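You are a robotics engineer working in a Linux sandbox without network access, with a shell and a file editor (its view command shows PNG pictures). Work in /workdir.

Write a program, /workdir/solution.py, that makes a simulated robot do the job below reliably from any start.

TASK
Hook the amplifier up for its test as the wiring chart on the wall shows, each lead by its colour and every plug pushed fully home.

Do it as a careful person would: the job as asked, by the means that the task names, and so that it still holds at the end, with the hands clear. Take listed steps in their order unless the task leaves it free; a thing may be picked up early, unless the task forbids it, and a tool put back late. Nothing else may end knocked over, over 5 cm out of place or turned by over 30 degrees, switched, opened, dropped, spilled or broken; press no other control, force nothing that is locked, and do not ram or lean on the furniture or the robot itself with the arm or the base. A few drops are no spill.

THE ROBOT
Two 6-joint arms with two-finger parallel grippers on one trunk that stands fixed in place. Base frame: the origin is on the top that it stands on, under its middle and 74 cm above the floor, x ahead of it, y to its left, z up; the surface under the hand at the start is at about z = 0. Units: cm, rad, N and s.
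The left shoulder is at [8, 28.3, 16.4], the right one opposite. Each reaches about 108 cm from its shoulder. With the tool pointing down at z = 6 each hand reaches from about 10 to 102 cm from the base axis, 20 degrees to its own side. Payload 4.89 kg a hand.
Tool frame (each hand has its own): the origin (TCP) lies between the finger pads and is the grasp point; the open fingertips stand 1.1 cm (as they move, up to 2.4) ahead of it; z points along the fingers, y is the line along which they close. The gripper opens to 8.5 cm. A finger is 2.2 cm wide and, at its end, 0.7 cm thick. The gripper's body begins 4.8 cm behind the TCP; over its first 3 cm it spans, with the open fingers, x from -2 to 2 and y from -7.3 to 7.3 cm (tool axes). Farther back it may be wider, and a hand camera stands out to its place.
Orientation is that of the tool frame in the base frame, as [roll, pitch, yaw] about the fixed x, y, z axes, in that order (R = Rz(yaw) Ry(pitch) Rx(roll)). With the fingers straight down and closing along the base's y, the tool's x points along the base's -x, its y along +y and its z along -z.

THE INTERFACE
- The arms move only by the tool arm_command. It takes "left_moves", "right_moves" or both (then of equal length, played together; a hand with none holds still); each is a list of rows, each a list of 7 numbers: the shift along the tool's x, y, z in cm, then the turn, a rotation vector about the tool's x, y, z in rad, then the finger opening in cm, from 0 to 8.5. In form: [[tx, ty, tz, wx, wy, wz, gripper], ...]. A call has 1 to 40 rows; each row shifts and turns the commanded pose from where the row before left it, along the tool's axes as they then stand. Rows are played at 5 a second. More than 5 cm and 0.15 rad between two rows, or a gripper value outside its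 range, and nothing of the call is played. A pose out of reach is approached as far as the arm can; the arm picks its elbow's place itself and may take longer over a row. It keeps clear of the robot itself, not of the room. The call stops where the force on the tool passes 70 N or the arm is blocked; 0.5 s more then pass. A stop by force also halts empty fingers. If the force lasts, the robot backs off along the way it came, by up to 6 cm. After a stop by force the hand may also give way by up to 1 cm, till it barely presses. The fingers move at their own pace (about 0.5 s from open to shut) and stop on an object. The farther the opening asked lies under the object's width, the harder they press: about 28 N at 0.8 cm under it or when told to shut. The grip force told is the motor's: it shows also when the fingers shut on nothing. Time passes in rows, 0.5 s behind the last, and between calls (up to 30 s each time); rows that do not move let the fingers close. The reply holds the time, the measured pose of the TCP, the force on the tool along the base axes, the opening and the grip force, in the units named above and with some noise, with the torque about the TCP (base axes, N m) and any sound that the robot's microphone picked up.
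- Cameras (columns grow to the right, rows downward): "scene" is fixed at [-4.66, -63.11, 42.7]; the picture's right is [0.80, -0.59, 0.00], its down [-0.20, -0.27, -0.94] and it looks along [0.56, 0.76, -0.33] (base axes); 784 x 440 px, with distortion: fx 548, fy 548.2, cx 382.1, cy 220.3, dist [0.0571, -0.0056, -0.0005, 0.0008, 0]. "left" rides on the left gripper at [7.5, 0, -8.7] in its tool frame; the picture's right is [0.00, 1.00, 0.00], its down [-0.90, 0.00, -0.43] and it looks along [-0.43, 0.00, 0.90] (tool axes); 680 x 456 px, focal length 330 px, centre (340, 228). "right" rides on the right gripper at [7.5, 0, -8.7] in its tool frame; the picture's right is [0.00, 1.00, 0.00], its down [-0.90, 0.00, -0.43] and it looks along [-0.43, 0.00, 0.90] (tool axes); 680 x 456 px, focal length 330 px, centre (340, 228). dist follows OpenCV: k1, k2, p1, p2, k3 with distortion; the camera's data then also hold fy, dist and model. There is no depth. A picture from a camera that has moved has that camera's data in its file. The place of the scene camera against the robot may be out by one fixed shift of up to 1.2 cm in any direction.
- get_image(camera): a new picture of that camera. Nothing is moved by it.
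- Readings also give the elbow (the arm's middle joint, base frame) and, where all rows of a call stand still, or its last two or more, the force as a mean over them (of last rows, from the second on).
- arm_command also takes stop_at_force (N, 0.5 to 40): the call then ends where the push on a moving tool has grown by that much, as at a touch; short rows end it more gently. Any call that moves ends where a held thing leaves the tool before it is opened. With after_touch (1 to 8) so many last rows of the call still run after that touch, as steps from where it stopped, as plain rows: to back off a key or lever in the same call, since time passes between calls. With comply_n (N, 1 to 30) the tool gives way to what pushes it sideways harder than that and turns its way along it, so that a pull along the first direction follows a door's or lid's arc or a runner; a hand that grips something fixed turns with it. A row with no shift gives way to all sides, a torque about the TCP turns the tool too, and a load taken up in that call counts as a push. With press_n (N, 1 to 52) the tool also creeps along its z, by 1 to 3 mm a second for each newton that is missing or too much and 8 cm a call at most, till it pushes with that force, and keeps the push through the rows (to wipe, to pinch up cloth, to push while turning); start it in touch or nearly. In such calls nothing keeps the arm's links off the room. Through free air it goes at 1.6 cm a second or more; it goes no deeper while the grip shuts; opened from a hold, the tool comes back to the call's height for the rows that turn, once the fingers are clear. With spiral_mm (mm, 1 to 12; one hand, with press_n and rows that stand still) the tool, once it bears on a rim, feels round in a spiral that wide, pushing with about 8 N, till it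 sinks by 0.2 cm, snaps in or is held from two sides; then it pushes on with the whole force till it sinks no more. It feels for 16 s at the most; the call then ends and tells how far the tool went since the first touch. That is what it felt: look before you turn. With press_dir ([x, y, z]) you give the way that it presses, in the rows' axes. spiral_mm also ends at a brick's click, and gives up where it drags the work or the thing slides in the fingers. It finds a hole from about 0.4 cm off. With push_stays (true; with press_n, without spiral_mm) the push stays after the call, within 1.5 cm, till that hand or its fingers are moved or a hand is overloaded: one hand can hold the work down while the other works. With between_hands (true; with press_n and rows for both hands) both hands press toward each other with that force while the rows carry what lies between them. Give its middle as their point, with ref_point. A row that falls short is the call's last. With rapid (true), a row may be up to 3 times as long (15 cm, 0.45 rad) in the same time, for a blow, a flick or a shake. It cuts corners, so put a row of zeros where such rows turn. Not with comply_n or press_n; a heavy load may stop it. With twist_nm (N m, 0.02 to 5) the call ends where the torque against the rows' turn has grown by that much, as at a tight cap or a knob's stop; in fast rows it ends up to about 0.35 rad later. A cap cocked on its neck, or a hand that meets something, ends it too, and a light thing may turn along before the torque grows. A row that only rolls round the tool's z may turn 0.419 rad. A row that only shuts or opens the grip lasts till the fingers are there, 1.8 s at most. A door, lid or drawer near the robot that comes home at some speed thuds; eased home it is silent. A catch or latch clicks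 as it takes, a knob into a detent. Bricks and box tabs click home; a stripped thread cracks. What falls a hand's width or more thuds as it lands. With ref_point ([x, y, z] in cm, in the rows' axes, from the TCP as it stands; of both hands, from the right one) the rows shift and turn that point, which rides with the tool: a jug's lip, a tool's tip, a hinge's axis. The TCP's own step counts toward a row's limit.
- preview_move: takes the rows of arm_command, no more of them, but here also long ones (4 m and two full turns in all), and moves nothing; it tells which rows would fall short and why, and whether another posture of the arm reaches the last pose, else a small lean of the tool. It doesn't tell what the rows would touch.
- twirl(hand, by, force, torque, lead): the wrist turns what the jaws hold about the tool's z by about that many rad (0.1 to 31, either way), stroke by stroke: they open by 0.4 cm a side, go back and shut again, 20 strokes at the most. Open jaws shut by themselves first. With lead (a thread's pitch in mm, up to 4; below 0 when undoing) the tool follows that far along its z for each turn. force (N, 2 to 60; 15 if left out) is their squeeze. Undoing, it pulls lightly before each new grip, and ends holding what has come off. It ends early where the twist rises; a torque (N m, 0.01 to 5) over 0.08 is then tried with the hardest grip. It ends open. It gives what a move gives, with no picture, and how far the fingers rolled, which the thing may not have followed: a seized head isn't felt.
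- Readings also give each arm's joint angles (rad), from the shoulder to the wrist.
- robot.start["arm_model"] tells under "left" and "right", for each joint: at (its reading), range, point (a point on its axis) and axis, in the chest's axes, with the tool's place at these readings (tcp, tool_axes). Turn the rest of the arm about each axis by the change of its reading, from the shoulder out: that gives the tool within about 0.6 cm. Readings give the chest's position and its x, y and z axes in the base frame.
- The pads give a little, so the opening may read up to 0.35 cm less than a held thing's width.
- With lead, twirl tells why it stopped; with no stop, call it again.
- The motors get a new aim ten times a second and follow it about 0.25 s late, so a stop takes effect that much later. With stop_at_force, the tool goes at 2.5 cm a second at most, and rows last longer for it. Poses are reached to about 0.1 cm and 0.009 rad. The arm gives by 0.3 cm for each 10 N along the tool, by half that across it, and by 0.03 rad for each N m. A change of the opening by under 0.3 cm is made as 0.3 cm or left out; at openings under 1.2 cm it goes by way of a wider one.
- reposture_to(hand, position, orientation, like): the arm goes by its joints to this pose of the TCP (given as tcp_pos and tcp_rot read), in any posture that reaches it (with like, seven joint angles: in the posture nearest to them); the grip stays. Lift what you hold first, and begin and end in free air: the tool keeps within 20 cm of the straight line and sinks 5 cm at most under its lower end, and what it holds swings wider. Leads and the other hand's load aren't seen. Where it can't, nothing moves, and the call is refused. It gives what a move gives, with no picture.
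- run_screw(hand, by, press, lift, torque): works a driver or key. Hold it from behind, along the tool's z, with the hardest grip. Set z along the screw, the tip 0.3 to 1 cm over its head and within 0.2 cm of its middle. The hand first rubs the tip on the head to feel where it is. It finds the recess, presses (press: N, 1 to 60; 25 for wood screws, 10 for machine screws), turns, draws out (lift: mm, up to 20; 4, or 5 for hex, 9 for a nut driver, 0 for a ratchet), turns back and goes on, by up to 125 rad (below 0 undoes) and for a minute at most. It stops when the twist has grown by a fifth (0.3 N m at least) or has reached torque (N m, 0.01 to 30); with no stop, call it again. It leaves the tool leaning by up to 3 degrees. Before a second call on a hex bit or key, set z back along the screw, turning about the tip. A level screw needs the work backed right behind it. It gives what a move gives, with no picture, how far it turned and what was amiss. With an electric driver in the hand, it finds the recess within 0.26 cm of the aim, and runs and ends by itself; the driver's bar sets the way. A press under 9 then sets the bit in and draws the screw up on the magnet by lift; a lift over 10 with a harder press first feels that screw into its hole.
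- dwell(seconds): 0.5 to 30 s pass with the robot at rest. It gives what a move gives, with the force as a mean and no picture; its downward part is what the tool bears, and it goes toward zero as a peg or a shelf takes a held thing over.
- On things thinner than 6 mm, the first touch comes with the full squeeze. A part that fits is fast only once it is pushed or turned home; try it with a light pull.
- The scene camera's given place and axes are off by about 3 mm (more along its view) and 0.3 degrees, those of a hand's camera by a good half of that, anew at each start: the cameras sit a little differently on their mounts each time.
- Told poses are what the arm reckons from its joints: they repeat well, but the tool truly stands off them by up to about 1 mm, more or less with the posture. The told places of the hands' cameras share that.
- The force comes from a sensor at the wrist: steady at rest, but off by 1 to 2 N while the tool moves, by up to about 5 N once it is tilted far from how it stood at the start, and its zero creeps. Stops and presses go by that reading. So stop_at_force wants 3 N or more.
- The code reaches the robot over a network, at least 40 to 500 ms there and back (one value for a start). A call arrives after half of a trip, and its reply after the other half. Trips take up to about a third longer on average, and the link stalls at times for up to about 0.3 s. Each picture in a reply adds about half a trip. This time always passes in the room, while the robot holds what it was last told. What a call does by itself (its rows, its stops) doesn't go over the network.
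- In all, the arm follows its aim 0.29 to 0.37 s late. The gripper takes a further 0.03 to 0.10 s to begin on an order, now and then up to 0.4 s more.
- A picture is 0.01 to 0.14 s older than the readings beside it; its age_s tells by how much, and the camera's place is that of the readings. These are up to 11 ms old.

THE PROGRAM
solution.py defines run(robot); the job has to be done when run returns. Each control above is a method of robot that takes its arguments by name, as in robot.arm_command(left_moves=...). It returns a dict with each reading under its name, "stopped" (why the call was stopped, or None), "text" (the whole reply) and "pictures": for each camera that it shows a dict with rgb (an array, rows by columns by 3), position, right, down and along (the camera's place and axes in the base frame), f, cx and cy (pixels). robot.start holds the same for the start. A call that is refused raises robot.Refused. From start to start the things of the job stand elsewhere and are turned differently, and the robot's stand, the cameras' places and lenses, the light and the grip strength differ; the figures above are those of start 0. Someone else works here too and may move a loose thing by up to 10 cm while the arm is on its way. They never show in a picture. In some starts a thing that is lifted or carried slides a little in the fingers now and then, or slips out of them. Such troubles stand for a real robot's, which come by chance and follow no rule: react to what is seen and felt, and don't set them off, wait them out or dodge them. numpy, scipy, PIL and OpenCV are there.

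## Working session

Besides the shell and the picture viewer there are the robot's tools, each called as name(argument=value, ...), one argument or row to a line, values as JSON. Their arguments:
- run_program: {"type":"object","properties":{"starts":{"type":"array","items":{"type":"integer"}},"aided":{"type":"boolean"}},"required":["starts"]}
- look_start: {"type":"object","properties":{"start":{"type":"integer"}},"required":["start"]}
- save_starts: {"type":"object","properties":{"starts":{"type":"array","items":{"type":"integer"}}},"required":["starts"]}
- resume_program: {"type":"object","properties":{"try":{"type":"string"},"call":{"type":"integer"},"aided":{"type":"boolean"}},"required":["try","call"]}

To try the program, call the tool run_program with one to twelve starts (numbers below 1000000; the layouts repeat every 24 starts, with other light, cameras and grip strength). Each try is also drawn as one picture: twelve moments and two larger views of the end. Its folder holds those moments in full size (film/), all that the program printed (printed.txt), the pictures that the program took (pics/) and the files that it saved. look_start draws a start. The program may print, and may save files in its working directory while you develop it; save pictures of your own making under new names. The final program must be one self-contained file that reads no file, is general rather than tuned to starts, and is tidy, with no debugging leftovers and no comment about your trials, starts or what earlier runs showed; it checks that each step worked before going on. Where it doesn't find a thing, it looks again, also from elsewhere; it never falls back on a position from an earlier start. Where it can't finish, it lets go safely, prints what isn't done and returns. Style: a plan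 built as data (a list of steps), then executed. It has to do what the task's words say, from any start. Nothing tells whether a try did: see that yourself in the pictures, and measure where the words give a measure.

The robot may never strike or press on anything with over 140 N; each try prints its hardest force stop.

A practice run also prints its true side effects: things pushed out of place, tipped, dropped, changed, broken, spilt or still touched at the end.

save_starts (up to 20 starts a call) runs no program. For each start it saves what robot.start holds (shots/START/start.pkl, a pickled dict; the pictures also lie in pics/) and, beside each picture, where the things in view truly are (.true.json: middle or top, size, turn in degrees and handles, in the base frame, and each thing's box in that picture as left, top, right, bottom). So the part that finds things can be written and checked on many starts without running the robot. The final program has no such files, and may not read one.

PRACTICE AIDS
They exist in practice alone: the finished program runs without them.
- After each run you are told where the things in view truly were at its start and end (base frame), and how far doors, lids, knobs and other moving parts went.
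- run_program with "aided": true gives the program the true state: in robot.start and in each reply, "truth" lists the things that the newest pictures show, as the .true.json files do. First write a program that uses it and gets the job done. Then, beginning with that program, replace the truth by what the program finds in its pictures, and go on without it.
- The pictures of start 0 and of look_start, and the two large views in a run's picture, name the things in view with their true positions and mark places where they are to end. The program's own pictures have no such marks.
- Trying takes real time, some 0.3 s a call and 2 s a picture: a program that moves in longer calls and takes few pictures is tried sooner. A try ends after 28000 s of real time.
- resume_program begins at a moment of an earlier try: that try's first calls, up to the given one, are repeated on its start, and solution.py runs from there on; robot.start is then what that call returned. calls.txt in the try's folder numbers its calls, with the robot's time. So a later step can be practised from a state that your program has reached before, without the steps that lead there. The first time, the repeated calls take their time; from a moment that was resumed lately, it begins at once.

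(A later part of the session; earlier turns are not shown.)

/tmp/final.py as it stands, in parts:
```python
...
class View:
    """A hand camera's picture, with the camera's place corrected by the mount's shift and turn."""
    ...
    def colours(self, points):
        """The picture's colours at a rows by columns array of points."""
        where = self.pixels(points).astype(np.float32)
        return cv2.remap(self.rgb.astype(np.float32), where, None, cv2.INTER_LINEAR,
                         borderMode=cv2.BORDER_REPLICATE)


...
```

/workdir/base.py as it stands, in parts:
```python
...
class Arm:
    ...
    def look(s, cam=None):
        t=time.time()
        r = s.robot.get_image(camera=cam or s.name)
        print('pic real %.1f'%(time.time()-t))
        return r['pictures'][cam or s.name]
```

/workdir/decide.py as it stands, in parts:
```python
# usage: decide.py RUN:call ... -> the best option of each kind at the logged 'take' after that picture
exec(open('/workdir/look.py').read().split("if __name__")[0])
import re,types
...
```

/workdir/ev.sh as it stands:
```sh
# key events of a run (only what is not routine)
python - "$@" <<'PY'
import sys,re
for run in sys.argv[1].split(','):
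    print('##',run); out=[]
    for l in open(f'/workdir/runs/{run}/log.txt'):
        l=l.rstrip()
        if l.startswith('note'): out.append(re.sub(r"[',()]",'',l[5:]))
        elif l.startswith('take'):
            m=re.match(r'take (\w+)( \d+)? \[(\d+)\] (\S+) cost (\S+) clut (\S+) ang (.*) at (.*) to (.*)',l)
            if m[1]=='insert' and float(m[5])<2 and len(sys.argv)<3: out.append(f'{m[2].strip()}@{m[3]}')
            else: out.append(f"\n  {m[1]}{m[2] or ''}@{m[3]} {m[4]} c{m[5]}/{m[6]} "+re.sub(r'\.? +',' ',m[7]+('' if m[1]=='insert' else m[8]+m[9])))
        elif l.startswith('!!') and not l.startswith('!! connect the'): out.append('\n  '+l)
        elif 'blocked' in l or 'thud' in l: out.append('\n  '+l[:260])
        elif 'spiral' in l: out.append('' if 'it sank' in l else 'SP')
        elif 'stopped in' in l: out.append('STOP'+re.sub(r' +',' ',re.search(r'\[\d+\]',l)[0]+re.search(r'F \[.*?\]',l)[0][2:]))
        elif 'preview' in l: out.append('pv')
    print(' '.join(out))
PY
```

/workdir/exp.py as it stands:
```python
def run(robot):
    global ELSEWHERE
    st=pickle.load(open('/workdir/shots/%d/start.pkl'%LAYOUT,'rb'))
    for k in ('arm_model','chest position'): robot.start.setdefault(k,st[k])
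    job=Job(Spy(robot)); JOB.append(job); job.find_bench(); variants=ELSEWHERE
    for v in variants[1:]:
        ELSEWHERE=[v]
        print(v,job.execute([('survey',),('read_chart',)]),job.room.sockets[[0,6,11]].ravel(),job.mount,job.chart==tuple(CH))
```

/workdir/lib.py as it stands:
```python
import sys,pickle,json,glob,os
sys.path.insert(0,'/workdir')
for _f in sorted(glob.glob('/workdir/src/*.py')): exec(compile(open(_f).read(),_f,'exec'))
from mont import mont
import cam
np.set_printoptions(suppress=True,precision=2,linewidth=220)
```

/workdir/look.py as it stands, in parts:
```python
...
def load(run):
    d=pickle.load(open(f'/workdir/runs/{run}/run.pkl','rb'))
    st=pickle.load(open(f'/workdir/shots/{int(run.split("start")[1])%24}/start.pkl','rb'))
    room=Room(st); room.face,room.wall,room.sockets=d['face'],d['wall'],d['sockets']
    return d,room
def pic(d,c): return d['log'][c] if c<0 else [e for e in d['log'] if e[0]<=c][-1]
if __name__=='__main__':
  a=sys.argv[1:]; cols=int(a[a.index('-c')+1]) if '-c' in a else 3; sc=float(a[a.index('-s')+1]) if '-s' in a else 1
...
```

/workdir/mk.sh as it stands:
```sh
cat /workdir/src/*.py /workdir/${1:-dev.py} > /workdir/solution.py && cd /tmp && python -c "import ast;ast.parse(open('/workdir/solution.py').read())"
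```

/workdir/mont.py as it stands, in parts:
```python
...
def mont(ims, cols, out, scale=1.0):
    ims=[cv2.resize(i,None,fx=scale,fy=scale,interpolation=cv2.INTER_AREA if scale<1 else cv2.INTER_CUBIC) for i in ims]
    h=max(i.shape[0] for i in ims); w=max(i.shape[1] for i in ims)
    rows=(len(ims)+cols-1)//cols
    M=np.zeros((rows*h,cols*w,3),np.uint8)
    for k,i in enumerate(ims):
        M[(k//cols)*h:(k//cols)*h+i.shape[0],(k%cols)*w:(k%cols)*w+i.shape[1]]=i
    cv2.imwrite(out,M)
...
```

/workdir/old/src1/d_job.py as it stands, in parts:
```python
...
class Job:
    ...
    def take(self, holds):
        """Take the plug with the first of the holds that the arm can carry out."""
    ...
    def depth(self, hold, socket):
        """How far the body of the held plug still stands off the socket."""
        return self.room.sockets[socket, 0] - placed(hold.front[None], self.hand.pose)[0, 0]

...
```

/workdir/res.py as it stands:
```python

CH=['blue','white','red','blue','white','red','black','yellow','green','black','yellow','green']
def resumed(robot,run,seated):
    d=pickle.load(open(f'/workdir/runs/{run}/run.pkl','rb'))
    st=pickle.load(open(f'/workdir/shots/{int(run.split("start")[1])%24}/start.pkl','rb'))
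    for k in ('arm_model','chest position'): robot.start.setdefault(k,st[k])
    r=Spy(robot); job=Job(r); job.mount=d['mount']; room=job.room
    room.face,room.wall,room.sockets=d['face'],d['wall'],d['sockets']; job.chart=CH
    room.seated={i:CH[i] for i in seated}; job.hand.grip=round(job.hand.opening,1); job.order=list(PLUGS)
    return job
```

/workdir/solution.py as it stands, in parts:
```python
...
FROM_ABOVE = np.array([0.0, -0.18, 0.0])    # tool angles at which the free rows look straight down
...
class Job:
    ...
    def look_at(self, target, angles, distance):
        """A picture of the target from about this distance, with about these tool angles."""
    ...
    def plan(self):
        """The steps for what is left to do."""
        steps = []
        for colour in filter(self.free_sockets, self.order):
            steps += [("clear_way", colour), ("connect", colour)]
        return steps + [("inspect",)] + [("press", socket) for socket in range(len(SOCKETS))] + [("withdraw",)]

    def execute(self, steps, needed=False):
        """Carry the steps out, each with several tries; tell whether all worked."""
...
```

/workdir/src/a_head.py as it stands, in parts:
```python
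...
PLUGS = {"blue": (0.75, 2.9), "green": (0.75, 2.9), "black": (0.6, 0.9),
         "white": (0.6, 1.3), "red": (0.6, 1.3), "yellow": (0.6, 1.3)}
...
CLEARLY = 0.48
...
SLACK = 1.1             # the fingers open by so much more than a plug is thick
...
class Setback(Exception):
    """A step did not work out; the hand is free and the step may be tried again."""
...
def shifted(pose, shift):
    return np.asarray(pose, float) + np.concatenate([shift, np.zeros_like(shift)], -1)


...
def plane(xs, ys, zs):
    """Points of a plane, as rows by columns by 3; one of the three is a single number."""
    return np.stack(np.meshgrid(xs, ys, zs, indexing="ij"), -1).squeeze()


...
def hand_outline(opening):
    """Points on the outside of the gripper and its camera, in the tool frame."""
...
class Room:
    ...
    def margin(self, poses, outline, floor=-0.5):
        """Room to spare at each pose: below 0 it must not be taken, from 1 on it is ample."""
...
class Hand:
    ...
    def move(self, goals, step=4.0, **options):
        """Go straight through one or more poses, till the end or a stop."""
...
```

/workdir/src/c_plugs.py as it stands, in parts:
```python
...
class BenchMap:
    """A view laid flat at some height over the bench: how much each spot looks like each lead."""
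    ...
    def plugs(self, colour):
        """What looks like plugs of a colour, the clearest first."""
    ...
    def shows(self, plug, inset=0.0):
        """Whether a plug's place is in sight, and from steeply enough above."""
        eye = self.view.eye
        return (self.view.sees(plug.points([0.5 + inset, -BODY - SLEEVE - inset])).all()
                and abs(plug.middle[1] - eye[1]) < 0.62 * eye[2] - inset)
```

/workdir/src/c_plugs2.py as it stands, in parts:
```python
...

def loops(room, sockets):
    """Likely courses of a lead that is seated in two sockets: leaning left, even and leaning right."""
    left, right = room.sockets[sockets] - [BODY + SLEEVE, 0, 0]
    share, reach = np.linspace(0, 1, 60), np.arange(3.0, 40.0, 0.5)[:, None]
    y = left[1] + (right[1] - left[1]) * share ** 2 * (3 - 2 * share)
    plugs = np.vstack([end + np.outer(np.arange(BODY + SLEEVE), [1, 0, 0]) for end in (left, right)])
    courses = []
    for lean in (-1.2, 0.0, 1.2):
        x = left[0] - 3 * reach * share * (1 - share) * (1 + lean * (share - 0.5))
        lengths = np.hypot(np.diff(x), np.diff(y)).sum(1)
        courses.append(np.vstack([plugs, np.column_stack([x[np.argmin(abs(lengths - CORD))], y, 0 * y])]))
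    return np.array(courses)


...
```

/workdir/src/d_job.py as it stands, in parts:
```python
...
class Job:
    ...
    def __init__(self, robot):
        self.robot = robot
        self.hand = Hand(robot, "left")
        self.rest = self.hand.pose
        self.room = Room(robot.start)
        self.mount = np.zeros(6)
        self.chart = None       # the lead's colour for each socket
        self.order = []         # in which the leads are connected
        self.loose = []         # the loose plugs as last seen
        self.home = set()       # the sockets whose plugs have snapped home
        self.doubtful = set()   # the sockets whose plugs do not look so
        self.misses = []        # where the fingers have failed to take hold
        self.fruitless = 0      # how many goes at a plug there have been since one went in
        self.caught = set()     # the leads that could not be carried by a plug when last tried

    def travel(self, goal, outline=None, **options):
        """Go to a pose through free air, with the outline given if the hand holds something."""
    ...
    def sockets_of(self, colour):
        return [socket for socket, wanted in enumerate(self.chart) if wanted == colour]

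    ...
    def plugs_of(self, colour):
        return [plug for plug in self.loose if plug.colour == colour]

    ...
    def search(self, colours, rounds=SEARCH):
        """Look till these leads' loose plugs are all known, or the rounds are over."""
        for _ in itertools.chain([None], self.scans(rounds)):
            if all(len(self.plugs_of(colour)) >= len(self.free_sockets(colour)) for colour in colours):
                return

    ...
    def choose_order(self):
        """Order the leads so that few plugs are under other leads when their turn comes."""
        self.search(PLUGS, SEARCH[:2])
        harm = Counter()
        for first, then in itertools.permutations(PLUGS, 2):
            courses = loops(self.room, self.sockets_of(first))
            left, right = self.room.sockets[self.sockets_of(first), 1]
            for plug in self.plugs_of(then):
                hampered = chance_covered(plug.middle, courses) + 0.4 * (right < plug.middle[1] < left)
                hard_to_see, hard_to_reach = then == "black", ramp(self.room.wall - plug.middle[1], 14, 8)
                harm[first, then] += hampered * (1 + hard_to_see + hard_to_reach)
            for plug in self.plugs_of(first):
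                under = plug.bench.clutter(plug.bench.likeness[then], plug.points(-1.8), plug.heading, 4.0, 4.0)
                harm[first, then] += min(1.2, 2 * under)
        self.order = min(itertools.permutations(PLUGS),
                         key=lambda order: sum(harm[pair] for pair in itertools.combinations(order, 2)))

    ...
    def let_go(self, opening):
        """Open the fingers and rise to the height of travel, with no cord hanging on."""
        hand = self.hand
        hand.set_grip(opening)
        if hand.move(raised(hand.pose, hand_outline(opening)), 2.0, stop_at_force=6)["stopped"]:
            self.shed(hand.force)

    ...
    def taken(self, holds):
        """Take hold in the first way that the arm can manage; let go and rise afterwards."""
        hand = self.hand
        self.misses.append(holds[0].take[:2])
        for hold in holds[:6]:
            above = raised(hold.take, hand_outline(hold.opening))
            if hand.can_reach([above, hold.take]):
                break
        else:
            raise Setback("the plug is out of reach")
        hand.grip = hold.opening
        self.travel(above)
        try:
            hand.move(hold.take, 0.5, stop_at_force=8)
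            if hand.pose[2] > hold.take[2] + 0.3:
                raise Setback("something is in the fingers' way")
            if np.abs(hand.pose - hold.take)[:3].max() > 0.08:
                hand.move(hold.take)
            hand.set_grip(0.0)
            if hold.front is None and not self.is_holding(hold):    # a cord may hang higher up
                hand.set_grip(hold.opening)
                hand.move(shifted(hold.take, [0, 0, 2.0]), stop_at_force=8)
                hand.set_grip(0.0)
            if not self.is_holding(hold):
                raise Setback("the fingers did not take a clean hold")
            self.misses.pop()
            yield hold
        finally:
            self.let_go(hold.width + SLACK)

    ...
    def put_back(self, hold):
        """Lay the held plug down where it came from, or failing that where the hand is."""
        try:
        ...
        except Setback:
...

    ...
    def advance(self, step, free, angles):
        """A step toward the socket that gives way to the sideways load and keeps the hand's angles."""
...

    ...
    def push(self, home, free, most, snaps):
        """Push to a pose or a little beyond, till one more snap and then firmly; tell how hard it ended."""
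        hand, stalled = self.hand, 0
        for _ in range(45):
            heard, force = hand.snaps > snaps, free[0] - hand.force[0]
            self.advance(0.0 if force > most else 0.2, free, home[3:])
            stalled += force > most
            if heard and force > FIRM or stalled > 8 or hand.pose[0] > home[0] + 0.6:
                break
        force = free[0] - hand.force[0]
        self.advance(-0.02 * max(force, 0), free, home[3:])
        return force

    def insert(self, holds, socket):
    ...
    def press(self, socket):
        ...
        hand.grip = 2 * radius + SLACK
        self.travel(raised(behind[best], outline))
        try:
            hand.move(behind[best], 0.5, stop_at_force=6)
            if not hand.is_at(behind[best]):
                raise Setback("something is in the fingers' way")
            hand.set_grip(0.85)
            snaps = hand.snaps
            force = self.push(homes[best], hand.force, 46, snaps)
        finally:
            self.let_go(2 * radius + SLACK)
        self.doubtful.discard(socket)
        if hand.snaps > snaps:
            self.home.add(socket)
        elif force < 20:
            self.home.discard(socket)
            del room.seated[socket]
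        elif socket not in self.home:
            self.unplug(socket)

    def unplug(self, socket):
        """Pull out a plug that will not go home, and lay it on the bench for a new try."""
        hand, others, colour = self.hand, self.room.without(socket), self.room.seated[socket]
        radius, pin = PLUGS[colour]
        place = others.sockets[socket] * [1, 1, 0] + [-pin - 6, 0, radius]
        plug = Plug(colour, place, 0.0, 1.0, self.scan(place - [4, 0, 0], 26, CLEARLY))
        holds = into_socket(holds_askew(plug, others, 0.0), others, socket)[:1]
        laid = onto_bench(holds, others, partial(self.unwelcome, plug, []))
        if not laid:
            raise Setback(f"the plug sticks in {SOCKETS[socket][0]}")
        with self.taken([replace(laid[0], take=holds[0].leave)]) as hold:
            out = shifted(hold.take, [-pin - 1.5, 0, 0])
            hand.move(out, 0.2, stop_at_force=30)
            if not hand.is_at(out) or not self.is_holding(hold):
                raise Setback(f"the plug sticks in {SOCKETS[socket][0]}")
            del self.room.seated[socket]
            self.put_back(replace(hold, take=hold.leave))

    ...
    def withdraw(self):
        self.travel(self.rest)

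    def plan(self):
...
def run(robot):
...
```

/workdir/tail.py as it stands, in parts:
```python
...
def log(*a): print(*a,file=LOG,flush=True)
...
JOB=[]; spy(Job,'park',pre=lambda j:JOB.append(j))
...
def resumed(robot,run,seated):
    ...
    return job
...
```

View /workdir/v/t.png

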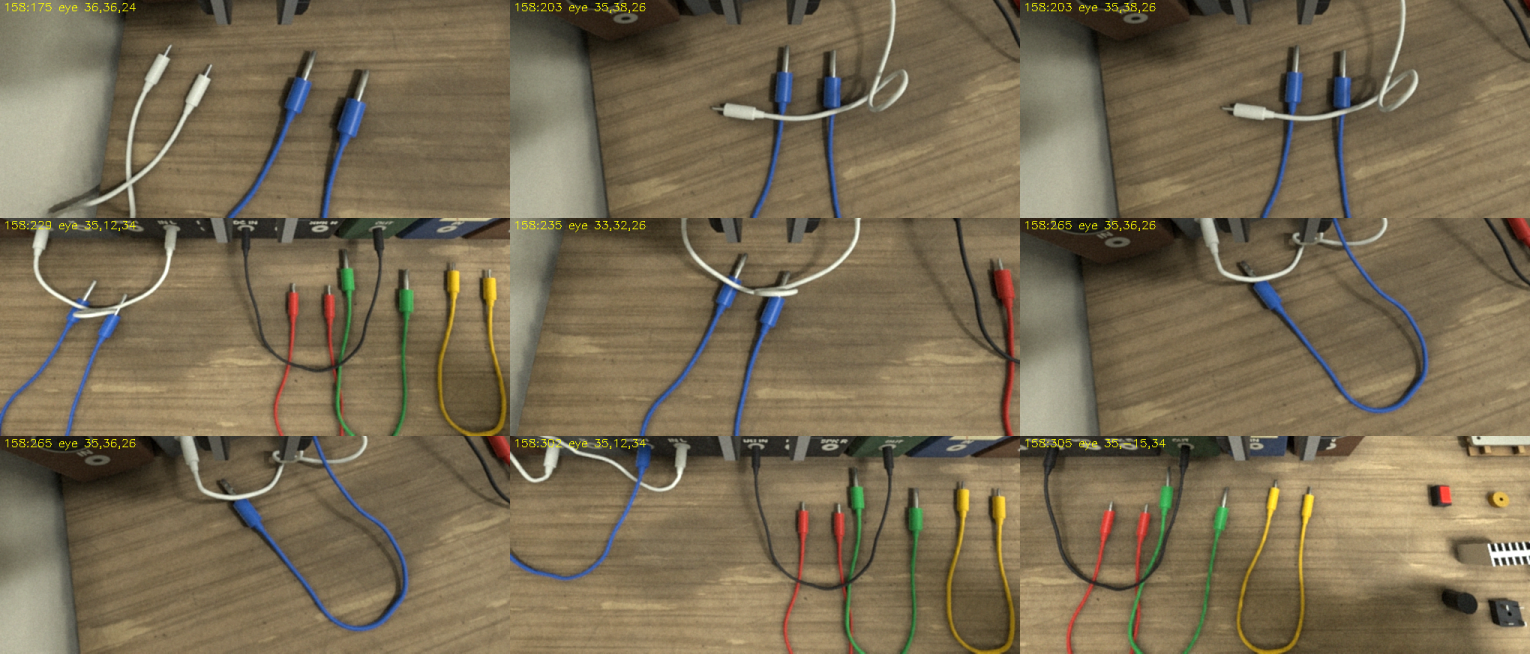

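```bash
cd /workdir; python look.py 033_start158:2,29,32,35,166,169 -c 3 -w -s 0.75; cat runs/033_start158/printed.txt | head; ls runs/033_start158 runs/033_start158/film shots/14 shots/14/pics; ls runs | grep -E "start(14|38|62|86|110|134)$"
```

```text
All six leads are connected and every plug is home.
real 1580
runs/033_start158:
calls.txt
film
film.png
log.txt
pics
printed.txt
run.pkl
solution.py

runs/033_start158/film:
00_0s.png
01_37s.png
02_75s.png
03_114s.png
04_165s.png
05_234s.png
06_319s.png
07_480s.png
08_673s.png
09_839s.png
10_1008s.png
11_1125s.png

shots/14:
pics
start.pkl

shots/14/pics:
000_left.json
000_left.png
000_left.true.json
000_right.json
000_right.png
000_right.true.json
000_scene.json
000_scene.png
000_scene.true.json
014_start14
018_start38
022_start110
```

View /workdir/v/t.png

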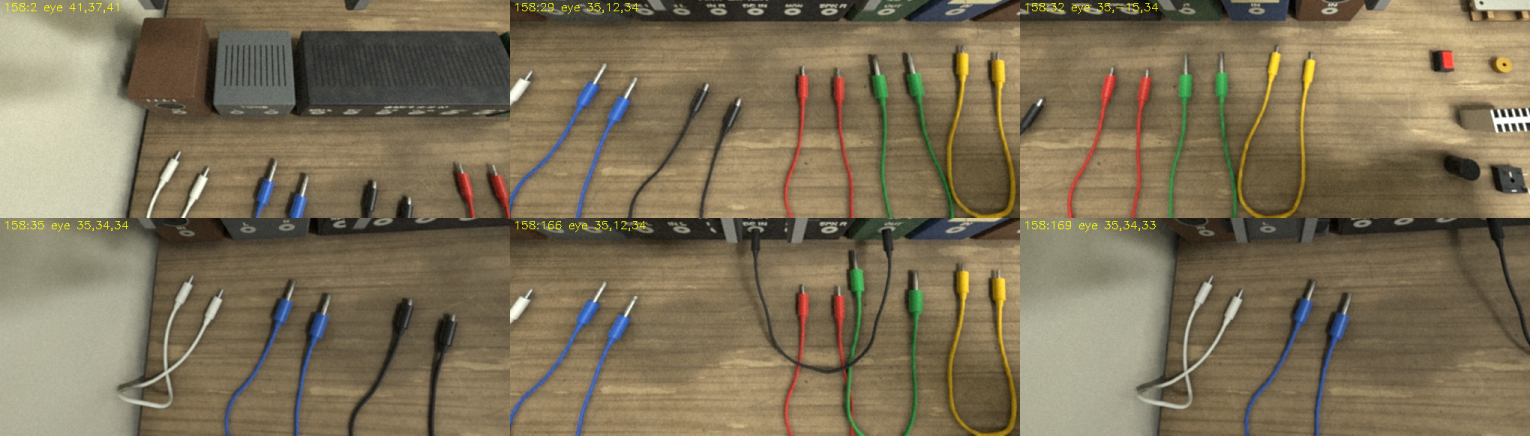

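```bash
cd /workdir; cat > wallside.py <<'E'
exec(open("/workdir/look.py").read().split("if __name__")[0])
import glob,os
runs={}
for p in sorted(glob.glob('runs/0[23]*_start*/run.pkl')+glob.glob('runs/018_start*/run.pkl')):
    r=p.split('/')[1]
    if r[:3] in ('018','021','022','027','033'): runs[int(r.split('start')[1])%24]=r
ims=[]
for l in sorted(runs):
    d,room=load(runs[l])
    best=None
    for n,p,_ in d['log'][9:14]:
        if best is None or p['position'][1]>best['position'][1]+3: best=p
    v=View(best,d['mount'])
    pts=plane(np.arange(room.face,room.face-30,-0.15),np.arange(room.wall+3,room.wall-27,-0.15),0.3)
    im=v.colours(pts)[:,:,::-1]; im=np.ascontiguousarray(np.clip(im*110/np.median(im),0,255).astype(np.uint8))
    cv2.putText(im,str(l),(4,14),0,0.5,(0,255,255),1); ims.append(im)
mont(ims,8,'v/t2.png',1)
E
python wallside.py; python look.py 014_start14:-2 018_start38:-2 022_start110:-2 -c 3
```

```text
(no output)
```

View /workdir/v/t2.png

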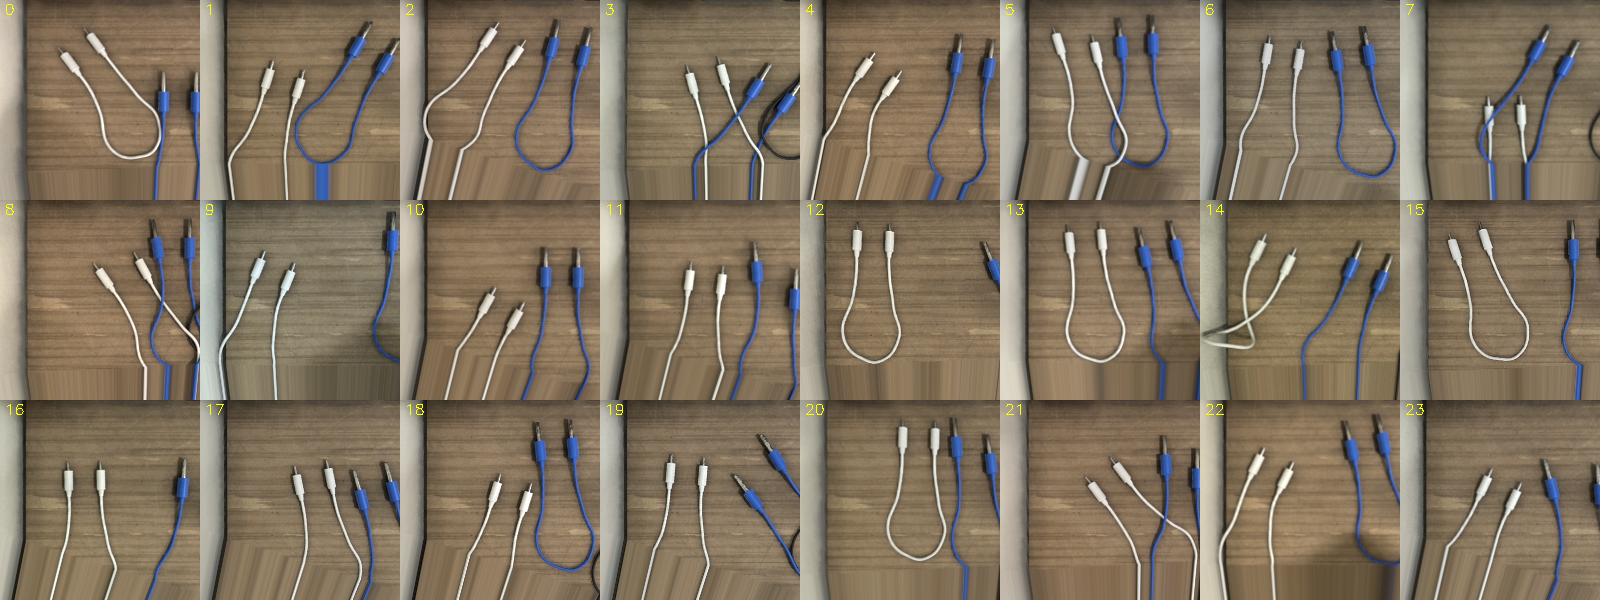

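View /workdir/v/t.png

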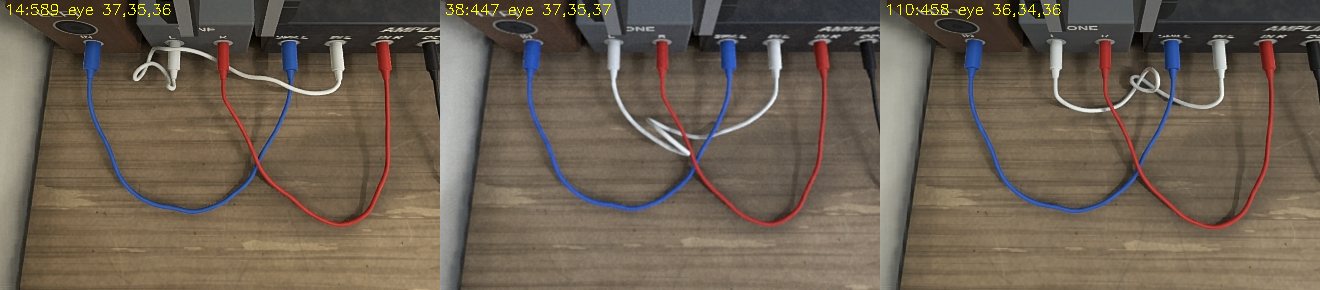

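```bash
cd /workdir; cat > gaps.py <<'E'
import glob,re,numpy as np
for p in sorted(glob.glob('runs/*/log.txt')):
    r=p.split('/')[1]
    if r[:3] not in ('018','021','022','027','033'): continue
    L=open(p).read().split('\n')
    g=[l.split()[2] for l in L if l.startswith('gap')][:12]
    g=np.array([np.nan if x=='None' else float(x) for x in g])
    if len(g)<12: continue
    m=np.nanmedian(g); pr=[]; cur=None
    for l in L:
        if l.startswith('note press'): cur=l.split()[2]
        elif l.startswith('note inspect'): pr.append('|')
        elif l.startswith('prof') and cur:
            v=[(float(a),float(b)) for a,b in re.findall(r'(-?\d+\.\d+):(-?\d+)',l)]
            hi=[a for a,b in v if b>44]
            pr.append(f"{cur}:{np.mean(hi):.2f}"+'*'*('*' in l) if hi else f"{cur}:{v[-2][0]:.2f}@{v[-2][1]:.0f}"+'*'*('*' in l)); cur=None
    print(r[:3],r[9:],'m%.2f'%m,' '.join(f'g{i}={x-m:.2f}' for i,x in enumerate(g) if not x-m<0.11),' ',' '.join(pr))
E
python gaps.py
cat > crossed.py <<'E'
exec(open("/workdir/look.py").read().split("if __name__")[0])
import glob
for p in sorted(glob.glob('runs/*/run.pkl')):
    r=p.split('/')[1]
    if r[:3] not in ('022','027','033') and r not in ('018_start38','014_start14'): continue
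    d,room=load(r); L=open(f'runs/{r}/log.txt').read()
    last=int(re.search(r'== clear_way \w+ after call (\d+)',L)[1]) if (re:=__import__('re')) else 0
    best={}
    for n,pic_,_ in d['log'][9:]:
        if n>last: break
        b=BenchMap(View(pic_,d['mount']),room)
        for c in PLUGS:
            for q in b.plugs(c):
                if q.score>CLEARLY and b.shows(q):
                    best[c]=[o for o in best.get(c,[]) if np.linalg.norm(o.middle-q.middle)>2.5]+[q]
    out=[]
    for c,ps in best.items():
        if len(ps)==2:
            a,b=ps[0].course,ps[1].course
            D=np.linalg.norm(a[:,None,:2]-b[None,:,:2],axis=-1); S=0.5*(np.arange(len(a))[:,None]+np.arange(len(b)))
            m=D[S<30].min()
            if m<1.5: out.append(f'{c} {m:.2f} first at {S[D<0.5].min(initial=99)}')
    print(r,int(r[9:])%24,out,flush=True)
E
timeout 550 python crossed.py | grep -v "\[\]"
```

```text
018 10 m-0.10 g1=0.18   |
018 11 m-0.08    |
018 38 m-0.08 g4=0.12   1:0.11@30* |
018 39 m-0.08 g10=0.20   0:0.09@14* |
018 4 m-0.06    |
018 6 m-0.12 g4=0.12   5:0.20@27* |
018 8 m-0.04 g6=nan   | | | |
018 9 m-0.08 g5=nan   | | | |
021 16 m-0.04    |
021 17 m-0.08    |
021 18 m-0.10    |
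021 20 m-0.04 g6=0.20   | 6:-0.79
021 21 m-0.10    5:0.15@27* |
021 23 m-0.16 g1=0.16 g3=0.12 g4=0.16 g8=nan   | | 6:0.01 7:-0.89 | 5:-0.88 6:0.01 7:0.01 9:0.73@-1 9:0.61@17 9:0.02* | 6:-0.13 7:0.02 8:0.01 9:-0.89
021 24 m-0.04    |
021 27 m-0.08    |
021 29 m-0.08    |
021 32 m-0.08    6:-0.02@23* |
021 33 m-0.00    |
021 63 m-0.08    |
022 100 m-0.08    |
022 102 m-0.06    |
022 103 m-0.08    1:0.72@0 |
022 106 m-0.08    9:0.06@26* |
022 107 m-0.08    |
022 108 m-0.08 g4=nan   | | 4:-0.01@25*
022 109 m-0.04    |
022 110 m-0.04    1:-0.01@26* |
022 115 m-0.04    |
022 118 m-0.08    |
022 97 m-0.04    |
022 98 m-0.08    |
027 101 m-0.06 g3=0.42   9:0.16 6:0.16 | 3:0.15
027 104 m-0.08    9:0.20 6:0.18 |
027 105 m-0.12 g11=0.12   9:-0.01 6:-0.00 5:0.00@30* |
027 111 m-0.08    9:0.18 6:0.16 4:0.16@25* |
027 116 m-0.06    9:-0.01 6:0.01@26* 3:-0.02@30* |
027 117 m-0.12 g0=0.20 g4=0.12 g7=nan   9:-0.02 6:-0.01 | 7:-0.00
027 119 m-0.08    9:0.21 6:0.20 |
027 121 m-0.08 g4=0.12   9:0.11 6:0.15 |
027 126 m-0.08    9:0.05 6:-0.01@33* |
027 127 m-0.08 g4=0.12   9:0.02@30* 6:0.08 |
027 130 m-0.10    9:-0.01 6:-0.03 |
027 132 m-0.02    9:0.16 6:0.14 |
033 141 m-0.08 g3=nan   9:-0.04@32* 6:-0.05@25* 0:-2.10* 3:0.74@-0 | 3:0.01
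033 143 m-0.08 g4=0.12   9:0.10 6:0.12 |
033 144 m-0.08 g4=0.12   9:0.15 6:0.15 |
033 146 m-0.04    9:0.10 6:0.09 5:0.77@-0 |
033 147 m-0.06    9:0.17 6:0.14 |
033 148 m-0.10    9:0.16 6:0.15@29* |
033 149 m-0.04 g3=0.20   9:0.18 6:0.19 | 3:-0.75
033 155 m-0.08    9:0.08 6:0.09 |
033 156 m-0.06    6:-0.02 9:-0.09 |
033 157 m-0.08    9:0.00 6:-0.01 |
033 158 m-0.08 g2=0.24   9:-0.01 6:-0.02 2:-0.14* | 2:-0.12
033 159 m-0.04    9:0.05 6:0.07 5:0.07@28* |
014_start14 14 ['white 0.13 first at 20.5']
018_start38 14 ['white 0.16 first at 20.5']
022_start110 14 ['white 0.15 first at 20.5']
033_start158 14 ['white 0.08 first at 20.5']
```

```bash
cd /workdir; sh ev.sh 033_start156; grep -n -B6 -A4 "passed\|limit\|70 N" runs/033_start156/log.txt | cut -c1-230 | head -40; cat > takes.py <<'E'
import glob,re,numpy as np
rows=[]
for p in sorted(glob.glob('runs/0[23]*/log.txt')):
    r=p.split('/')[1]
    if r[:3] not in ('021','022','027','033'): continue
    L=open(p).read().split('\n')
    for i,l in enumerate(L):
        if "{'stop_at_force': 8}" in l and 'o 1.2' not in l:
            seq=[]
            for m in L[i:i+3]:
                q=re.search(r'\[(\d+)\] .*\[ *(\S+) +(\S+) +(\S+) *\] F \[(.*?)\] o (\S+)',m)
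                if q: seq.append((int(q[1]),float(q[4]),eval(q[5])[2],float(q[6])))
            if seq and seq[0][1]<3.3 and seq[0][3]>1.4: rows.append((r,seq))
print(len(rows))
for r,s in rows:
    if max(x[2] for x in s)>9: print(r,s)
f=np.array([s[0][2] for r,s in rows]); print(np.percentile(f,[5,25,50,75,90,95,98]))
E
python takes.py
```

```text
## 033_start156
order white blue red yellow green black 
  aside@47 blue(37.5,25.5,27;0.86) c2.3/0.00 [27 5 0.][35.7 24.6][36 17.] STOP[56][0.7, -0.2, 1.1] STOP[60][0.7, 0.4, 1.7] STOP[64][0.6, -0.4, 1.5] 
  !! carry the lead could not be carried there 
  !! move_aside the lead could not be carried there 
  insert 4@73 white(37.7,44.2,-1;0.85) c3.0/0.02 [45 15 4.]  STOP[94][-5.1, -0.9, 2.1] SHED 94 
  insert 1@100 white(36.7,48.7,60;0.81) c2.6/0.01 [71 19 0.]  FISH blue 133 blue34.029.642;0.86 0@157 
  aside@187 blue(24.5,15.0,-74;0.86) c2.8/0.54 [-40 -5 0.][24.1 16.6][25.2 19.1] STOP[197][-0.8, 1.0, 2.0] 
  insert 3@202 blue(26.7,17.9,-60;0.84) c3.0/0.23 [-60 10 -4.]  2@245  5@269  7@302  10@326  8@356 11@384 FISH black 419 black30.716.1-36;0.71 STOP[426][1.3, -0.8, 1.4] 
  !! fish_out something is in the fingers' way 
  !! connect something is in the fingers' way FISH black 434 black30.916.2-35;0.71 STOP[443][1.6, -2.1, -0.6] STOP[444][1.1, -1.1, -1.5] 6@455 STOP[459][1.0, -1.3, -1.3] 
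  !! insert something is in the fingers' way 
  !! connect something is in the fingers' way 
  insert 6@464 black(29.4,6.7,-13;0.79) c2.8/0.00 [-13 10 0.]  press 6 9@517  press 9 inspect missing [] TIGHT 582 -0.42 13.01
428-  [436] t=1061 (2) n=1 {'stop_at_force': 12.0} [31.8  19.51 16.06] F [1.8, -1.3, -1.1] o 1.57 
429-  [437] pic
430-loose black(30.9,16.2,-35;0.71) black(32.3,18.1,-9;0.64)
431-  [440] t=1068 (4) n=8 {'stop_at_force': 12.0} [24.28 20.98  9.06] F [1.4, -1.1, -1.1] o 1.84 
432-  [441] t=1072 (7) n=14 {'stop_at_force': 8} [24.26 21.    2.62] F [0.7, -0.5, 5.2] o 1.84 
433-  [442] t=1073 (4) n=1  [24.26 21.01  2.58] F [0.9, -0.4, 8.1] o 1.87 
434:  [443] t=1075 (4) n=1  [24.19 21.    2.49] F [1.6, -2.1, -0.6] o 0.36 stopped in row 1 (left hand): the force on the tool passed its limit at 78 N (the readings left_mean force: [-0.13, -0.44, 9.07]
435-  [444] t=1076 (3) n=4 {'stop_at_force': 12.0} [24.18 21.04  3.2 ] F [1.1, -1.1, -1.5] o 0.23 stopped in row 1 (left hand): the held thing left the tool; the commanded pose is now the 
436-  [446] t=1083 (17) n=4 {'stop_at_force': 12.0} [19.19  9.06  8.92] F [0.9, -1.0, -1.4] o 0.23 
437-  [447] t=1086 (7) n=5 {'stop_at_force': 12.0} [19.26  8.97  4.59] F [0.9, -1.0, -0.5] o 0.23 
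438-  [448] t=1087 (3) n=1  [19.26  8.98  4.59] F [0.9, -1.0, -0.3] o 1.57  left_mean force: [1.07, -1.1, -0.59]
829
021_start17 [(378, 2.73, 2.1, 1.56), (379, 2.69, 7.2, 1.6), (380, 2.68, 22.7, 0.0)]
021_start21 [(264, 2.62, 0.4, 2.65), (265, 2.65, 22.0, 1.48), (266, 9.09, -0.7, 1.48)]
021_start23 [(715, 2.79, 4.8, 3.47), (716, 2.65, 5.8, 3.56), (717, 3.13, 15.0, 1.47)]
021_start23 [(770, 2.88, 7.0, 2.55), (771, 2.84, 13.4, 2.6), (772, 2.79, 27.1, 1.47)]
022_start108 [(905, 3.01, 5.1, 1.6), (906, 2.94, 10.0, 1.6), (907, 2.94, 9.2, 0.0)]
033_start157 [(490, 2.83, 4.8, 2.23), (491, 2.78, 9.5, 2.29), (492, 2.71, 7.2, 1.16)]
[-0.6   0.    0.3   0.9   1.42  2.    3.3 ]
```

```bash
cd /workdir; python - <<'E'
import re
p='src/d_job.py'; s=open(p).read()
def rep(a,b):
    global s
    assert s.count(a)==1,(s.count(a),a)
    s=s.replace(a,b)
rep("        self.rest = self.hand.pose\n","")
rep("        self.travel(self.rest)\n","        self.travel(np.array([self.room.face - 12, self.room.wall - 30, 30, 0, 0, 0]))\n")
rep("""            hand.move(hold.take, 0.5, stop_at_force=8)
            if hand.pose[2] > hold.take[2] + 0.3:
                raise Setback("something is in the fingers' way")
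            if np.abs(hand.pose - hold.take)[:3].max() > 0.08:
""","""            free = hand.force
            hand.move(hold.take, 0.5, stop_at_force=8)
            high = hand.pose[2] - hold.take[2]
            if high > 0.3:
                raise Setback("something is in the fingers' way")
            if hand.force[2] - free[2] > 3.5:   # the fingertips rest on something
                hand.move(shifted(hold.take, [0, 0, high + 0.2]))
            elif np.abs(hand.pose - hold.take)[:3].max() > 0.08:
""")
rep("""            for plug in self.plugs_of(first):
                under =""","""            if lies_crossed(self.plugs_of(first)):      # it will keep a curl, which can get behind later plugs
                harm[first, then] += 4 * any(right < y < left for y in self.room.sockets[self.sockets_of(then), 1])
            for plug in self.plugs_of(first):
                under =""")
rep('''        """Push to a pose or a little beyond, till one more snap and then firmly; tell how hard it ended."""''',
    '''        """Push to a pose or a little beyond, till one more snap and then firmly; tell the last force and depth."""''')
rep("""        force = free[0] - hand.force[0]
        self.advance(-0.02 * max(force, 0), free, home[3:])
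        return force
""","""        force, depth = free[0] - hand.force[0], hand.pose[0] - home[0]
        self.advance(-0.02 * max(force, 0), free, home[3:])
        return force, depth
""")
rep("""            force = self.push(homes[best], hand.force, 46, snaps)
        finally:
            self.let_go(2 * radius + SLACK)
        self.doubtful.discard(socket)
        if hand.snaps > snaps:
            self.home.add(socket)
        elif force < 20:
            self.home.discard(socket)
            del room.seated[socket]
        elif socket not in self.home:
            self.unplug(socket)
""","""            force, depth = self.push(homes[best], hand.force, 46, snaps)
        finally:
            self.let_go(2 * radius + SLACK)
        snapped = hand.snaps > snaps
        if not snapped and force < 20:
            self.vacate(socket)
            return
        self.depths[socket] = depth
        pinching = 0.08 < np.median(list(self.depths.values())) - depth < 0.5   # held off by a cord behind it
        self.doubtful = self.doubtful | {socket} if pinching else self.doubtful - {socket}
        if snapped:
            self.home.add(socket)
        elif socket not in self.home or pinching and socket not in self.unplugged:
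            self.unplug(socket)

    def vacate(self, socket):
        \"\"\"Note that a socket is empty again.\"\"\"
        del self.room.seated[socket]
        self.home.discard(socket)
        self.doubtful.discard(socket)
""")
rep("""            del self.room.seated[socket]
            self.put_back(""","""            self.vacate(socket)
            self.put_back(""")
rep("""        radius, pin = PLUGS[colour]
        place = others""","""        radius, pin = PLUGS[colour]
        self.unplugged.add(socket)
        place = others""")
rep("""        self.misses = [] ""","""        self.depths = {}        # how deep the fingers got when pressing the plug in a socket
        self.unplugged = set()  # the sockets whose plugs have been pulled out for a new try
        self.misses = [] """)
open(p,'w').write(s)
p='src/c_plugs2.py'; s=open(p).read()
rep('''def loops(room, sockets):''','''def lies_crossed(plugs):
    """Whether the cords of a lead's two plugs cross each other short of its bend."""
    if len(plugs) < 2:
        return False
    one, other = (plug.course for plug in plugs)
    short = np.add.outer(np.arange(len(one)), np.arange(len(other))) < 60
    return np.linalg.norm(one[:, None] - other, axis=-1)[short].min() < 0.5


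def loops(room, sockets):''')
open(p,'w').write(s)
E
cat lib.py | head -20; cat > chk.py <<'E'
exec(open("/workdir/look.py").read().split("if __name__")[0])
import glob
m=[]
for p in sorted(glob.glob('runs/*/run.pkl')):
    r=p.split('/')[1]
    if r[:3] not in ('027','033'): continue
    d,room=load(r); room.seated={}
    m.append(room.margin(np.array([room.face - 12, room.wall - 30, 30, 0, 0, 0]),hand_outline(8.5))[0])
print(np.round(m,1))
E
python chk.py; sed -n 536,570p runs/033_start158/log.txt | cut -c1-140 | (head -4; echo; tail -9)
```

```text
import sys,pickle,json,glob,os
sys.path.insert(0,'/workdir')
for _f in sorted(glob.glob('/workdir/src/*.py')): exec(compile(open(_f).read(),_f,'exec'))
from mont import mont
import cam
np.set_printoptions(suppress=True,precision=2,linewidth=220)
[3.8 4.6 4.4 3.  3.7 5.2 6.2 5.8 6.2 5.4 6.2 3.1 4.9 6.2 4.3 6.2 4.2 6.2 4.2 6.2 3.3 4.4 4.8 3.5]
note press 2
  [532] t=1065 (17) n=16 {'stop_at_force': 12.0} [42.04 34.32  8.83] F [0.3, -1.0, 0.4] o 2.33 
  [533] t=1067 (2) n=7 {'stop_at_force': 6} [42.19 34.23  5.47] F [-0.3, -0.5, 0.3] o 2.33 
  [534] t=1068 (2) n=1  [42.19 34.23  5.56] F [-0.1, -0.9, -0.4] o 0.84  left_mean force: [-0.28, -0.66, -0.01]
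```

```bash
cd /workdir; cat > exp.py <<'E'
def run(robot):
    job=resumed(robot,'033_start158',range(12)); JOB.append(job); job.home=set(range(12)); job.doubtful={2}; job.depths={9:-0.01,6:-0.02}
    job.order=['red']
    try:
        job.execute([('press',2)])
        job.look_at(job.room.sockets[2],[0,0.5,0],22)
        for _ in range(2):
            job.execute(job.plan())
            print(job.home,job.doubtful,job.depths)
            if not job.doubtful and len(job.home)==12: break
        job.look_at(job.room.sockets[2]-[3,0,0],FROM_ABOVE,22)
    except Exception: print(traceback.format_exc()[-700:])
    pickle.dump(dict(log=job.robot.pics,mount=job.mount,sockets=job.room.sockets,face=job.room.face,wall=job.room.wall),open('run.pkl','wb'))
E
cat dev.py res.py exp.py > tail.py; sh mk.sh tail.py; python -c "import ast;ast.parse(open('solution.py').read())"; sed -n 528,533p runs/033_start158/calls.txt | cut -c1-120
```

```text
528 1030.4 s preview_move
529 1038.5 s arm_command
530 1038.6 s get_image
531 1038.8 s preview_move
532 1064.6 s arm_command
533 1066.7 s arm_command
```

resume_program(
  try="033_start158",
  call=530,
)

```text
start 158: the program ran to its end; ended at 1257 s after 96 calls; force stops 0; side effects: none; picture: runs/034_start158/film.png
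truly, at the start (base frame, cm): blue patch lead middle [26.1, 37.2, 0.3]; blue plug middle [38.1, 34.8, 0.8], turned 67.0 degrees; blue plug middle [36.2, 30.4, 0.8], turned 67.0 degrees; white patch lead middle [30.2, 50.5, 1.8]; white plug middle [40.0, 48.9, 0.6], turned 64.0 degrees; white plug middle [37.9, 44.5, 0.6], turned 64.0 degrees; red patch lead middle [27.0, 5.0, 0.3]; red plug middle [38.3, 6.8, 0.6], turned 87.0 degrees; red plug middle [38.0, 2.0, 0.6], turned 87.0 degrees; black patch lead middle [25.3, 22.6, 0.3]; black plug middle [36.3, 20.4, 0.6], turned 66.0 degrees; black plug middle [34.3, 16.1, 0.6], turned 66.0 degrees; yellow patch lead middle [29.9, -15.3, 0.3]; yellow plug middle [41.3, -15.2, 0.6], turned 78.0 degrees; yellow plug middle [40.3, -19.9, 0.6], turned 78.0 degrees; green patch lead middle [27.2, -6.4, 0.3]
truly, at the end (base frame, cm): blue patch lead middle [36.1, 37.9, 2.0]; blue plug middle [47.0, 47.7, 4.0], turned 90.0 degrees; blue plug middle [47.0, 27.5, 4.0], turned 90.0 degrees; white patch lead middle [45.2, 34.9, 5.4]; white plug middle [46.2, 39.3, 4.0], turned 90.0 degrees; white plug middle [46.2, 22.7, 4.0], turned 89.0 degrees; red patch lead middle [35.8, 24.9, 2.2]; red plug middle [46.2, 34.3, 4.0], turned 90.0 degrees; red plug middle [46.2, 17.9, 4.0], turned 90.0 degrees; black patch lead middle [35.7, 5.1, 1.9]; black plug middle [46.0, 13.1, 4.0], turned 90.0 degrees; yellow patch lead middle [36.2, -2.4, 2.1]; green patch lead middle [37.2, -9.2, 2.2]; green plug middle [47.0, -22.3, 4.0], turned 90.0 degrees; supply leaflet middle [65.0, -72.5, 22.1], turned -90.0 degrees
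{0, 1, 2, 3, 4, 5, 6, 7, 8, 9, 10, 11} set() {9: -0.01, 6: -0.02, 2: np.float64(-0.19832626409457532)}
```

```bash
cd /workdir; sh ev.sh 034_start158; grep -n "prof\|gap" runs/034_start158/log.txt | cut -c1-380; grep pic runs/034_start158/log.txt | tr '\n' ' '; sed -n '/UNPLUG/,/clear_way/p' runs/034_start158/log.txt | cut -c1-170
```

```text
## 034_start158
press 2 UNPLUG 2 29 2@53 STOP[57][-1.3, -0.2, 2.7]  STOP[73][-4.7, -1.3, 0.3] SHED 73 inspect missing []
28:prof green -1.09:0:0,1 -0.83:0:-1,0 -0.61:-0:-0,0 -0.41:1:-0,0 -0.32:3:-0,1 -0.30:9:-1,1 -0.29:16:-0,2 -0.29:20:0,1 -0.16:22:0,2 -0.15:28:-1,3 -0.12:34:-0,3 -0.20:42:-1,2 -0.20:50:-0,4 -0.20:50:-0,2 -0.20:50:-0,2 -0.21:47:-1,1 -0.20:49:-0,2 -0.20:49:-0,2 -0.19:47:-2,1 -0.19:47:-2,1 -0.20:50:-0,1 -0.20:49:-0,1 -0.24:18:-1,-2 tilt 0.00 0.04
70:prof red -0.12:10:-1,2 -0.08:12:-3,0 0.12:12*:-2,-1 0.20:16:-3,0 0.20:24:-3,2 0.22:28:0,1 0.21:13:-2,-2 tilt 0.16 0.01
79:gap blue -0.12000000000000016
80:gap white -0.08000000000000018
81:gap red -0.08000000000000018
84:gap blue -0.08000000000000018
85:gap white -0.08000000000000018
86:gap red -0.20000000000000012
89:gap black -0.36000000000000004
90:gap yellow -0.08000000000000018
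91:gap green -0.08000000000000018
94:gap black -0.08000000000000018
95:gap yellow -0.08000000000000018
98:gap green -0.08000000000000018
  [32] pic   [47] pic   [50] pic   [53] pic   [79] pic   [82] pic   [85] pic   [88] pic   [91] pic   [96] pic note UNPLUG 2 29
  [31] t=1096 (3) n=3 {'stop_at_force': 12.0} [41.95 34.21 16.08] F [-0.3, -0.3, 0.5] o 2.33 
  [32] pic
loose 
  [35] t=1101 (3) n=4 {'stop_at_force': 12.0} [44.88 34.26  9.02] F [0.4, -0.4, -0.3] o 2.33 
  [36] t=1103 (2) n=6 {'stop_at_force': 8} [44.94 34.29  6.1 ] F [0.1, 0.1, 0.5] o 2.33 
  [37] t=1104 (3) n=1  [44.91 34.31  6.09] F [-1.2, 1.3, 1.1] o 1.21  left_mean force: [-0.57, 0.76, 0.82]
  [38] t=1107 (16) n=14 {'stop_at_force': 30} [42.11 34.29  6.09] F [0.7, -0.5, -0.2] o 1.21  heard: pop
  [39] t=1109 (5) n=2 {'stop_at_force': 9.0} [42.08 34.26  9.08] F [0.1, -0.5, -0.6] o 1.21 
  [41] t=1112 (8) n=2 {'stop_at_force': 9.0} [37.44 36.38  9.1 ] F [-0.1, -0.1, -0.1] o 1.21 
  [42] t=1115 (10) n=7 {'stop_at_force': 9.0} [37.39 36.4   2.97] F [-0.1, -0.3, 0.8] o 1.21 
  [43] t=1116 (2) n=1  [37.39 36.4   2.96] F [-0.2, -0.3, 1.0] o 2.36  left_mean force: [-0.2, -0.16, 0.86]
  [44] t=1120 (4) n=4 {'stop_at_force': 6} [37.28 36.39  9.05] F [0.1, -0.9, -0.5] o 2.36 
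  [46] t=1125 (5) n=3 {'stop_at_force': 12.0} [44.5  34.28 17.13] F [-0.4, -0.1, -0.9] o 2.36 
  [47] pic
== clear_way red after call 47
```

View /workdir/runs/034_start158/film.png

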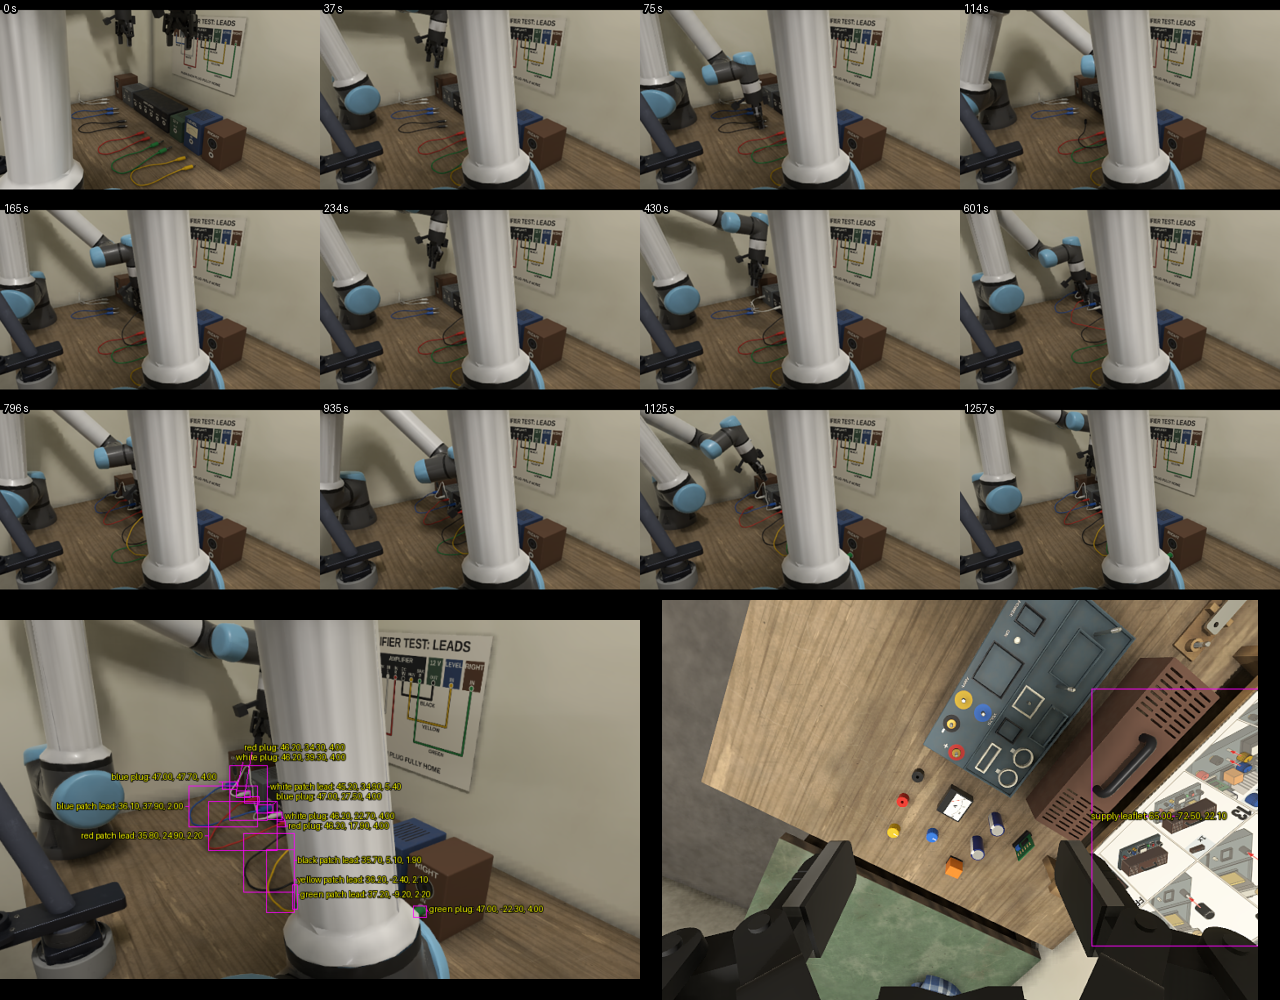

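```bash
cd /workdir; python - <<'E'
p='src/d_job.py'; s=open(p).read()
a="""        self.doubtful.discard(socket)

    def unplug"""
assert s.count(a)==1
s=s.replace(a,"""        self.doubtful.discard(socket)
        self.depths.pop(socket, None)

    def unplug""")
open(p,'w').write(s)
E
sh mk.sh; python -c "import ast;ast.parse(open('solution.py').read())"; awk 'length>120' src/*.py; mkdir -p old/src_035; cp src/*.py old/src_035/
```

```text
(no output)
```

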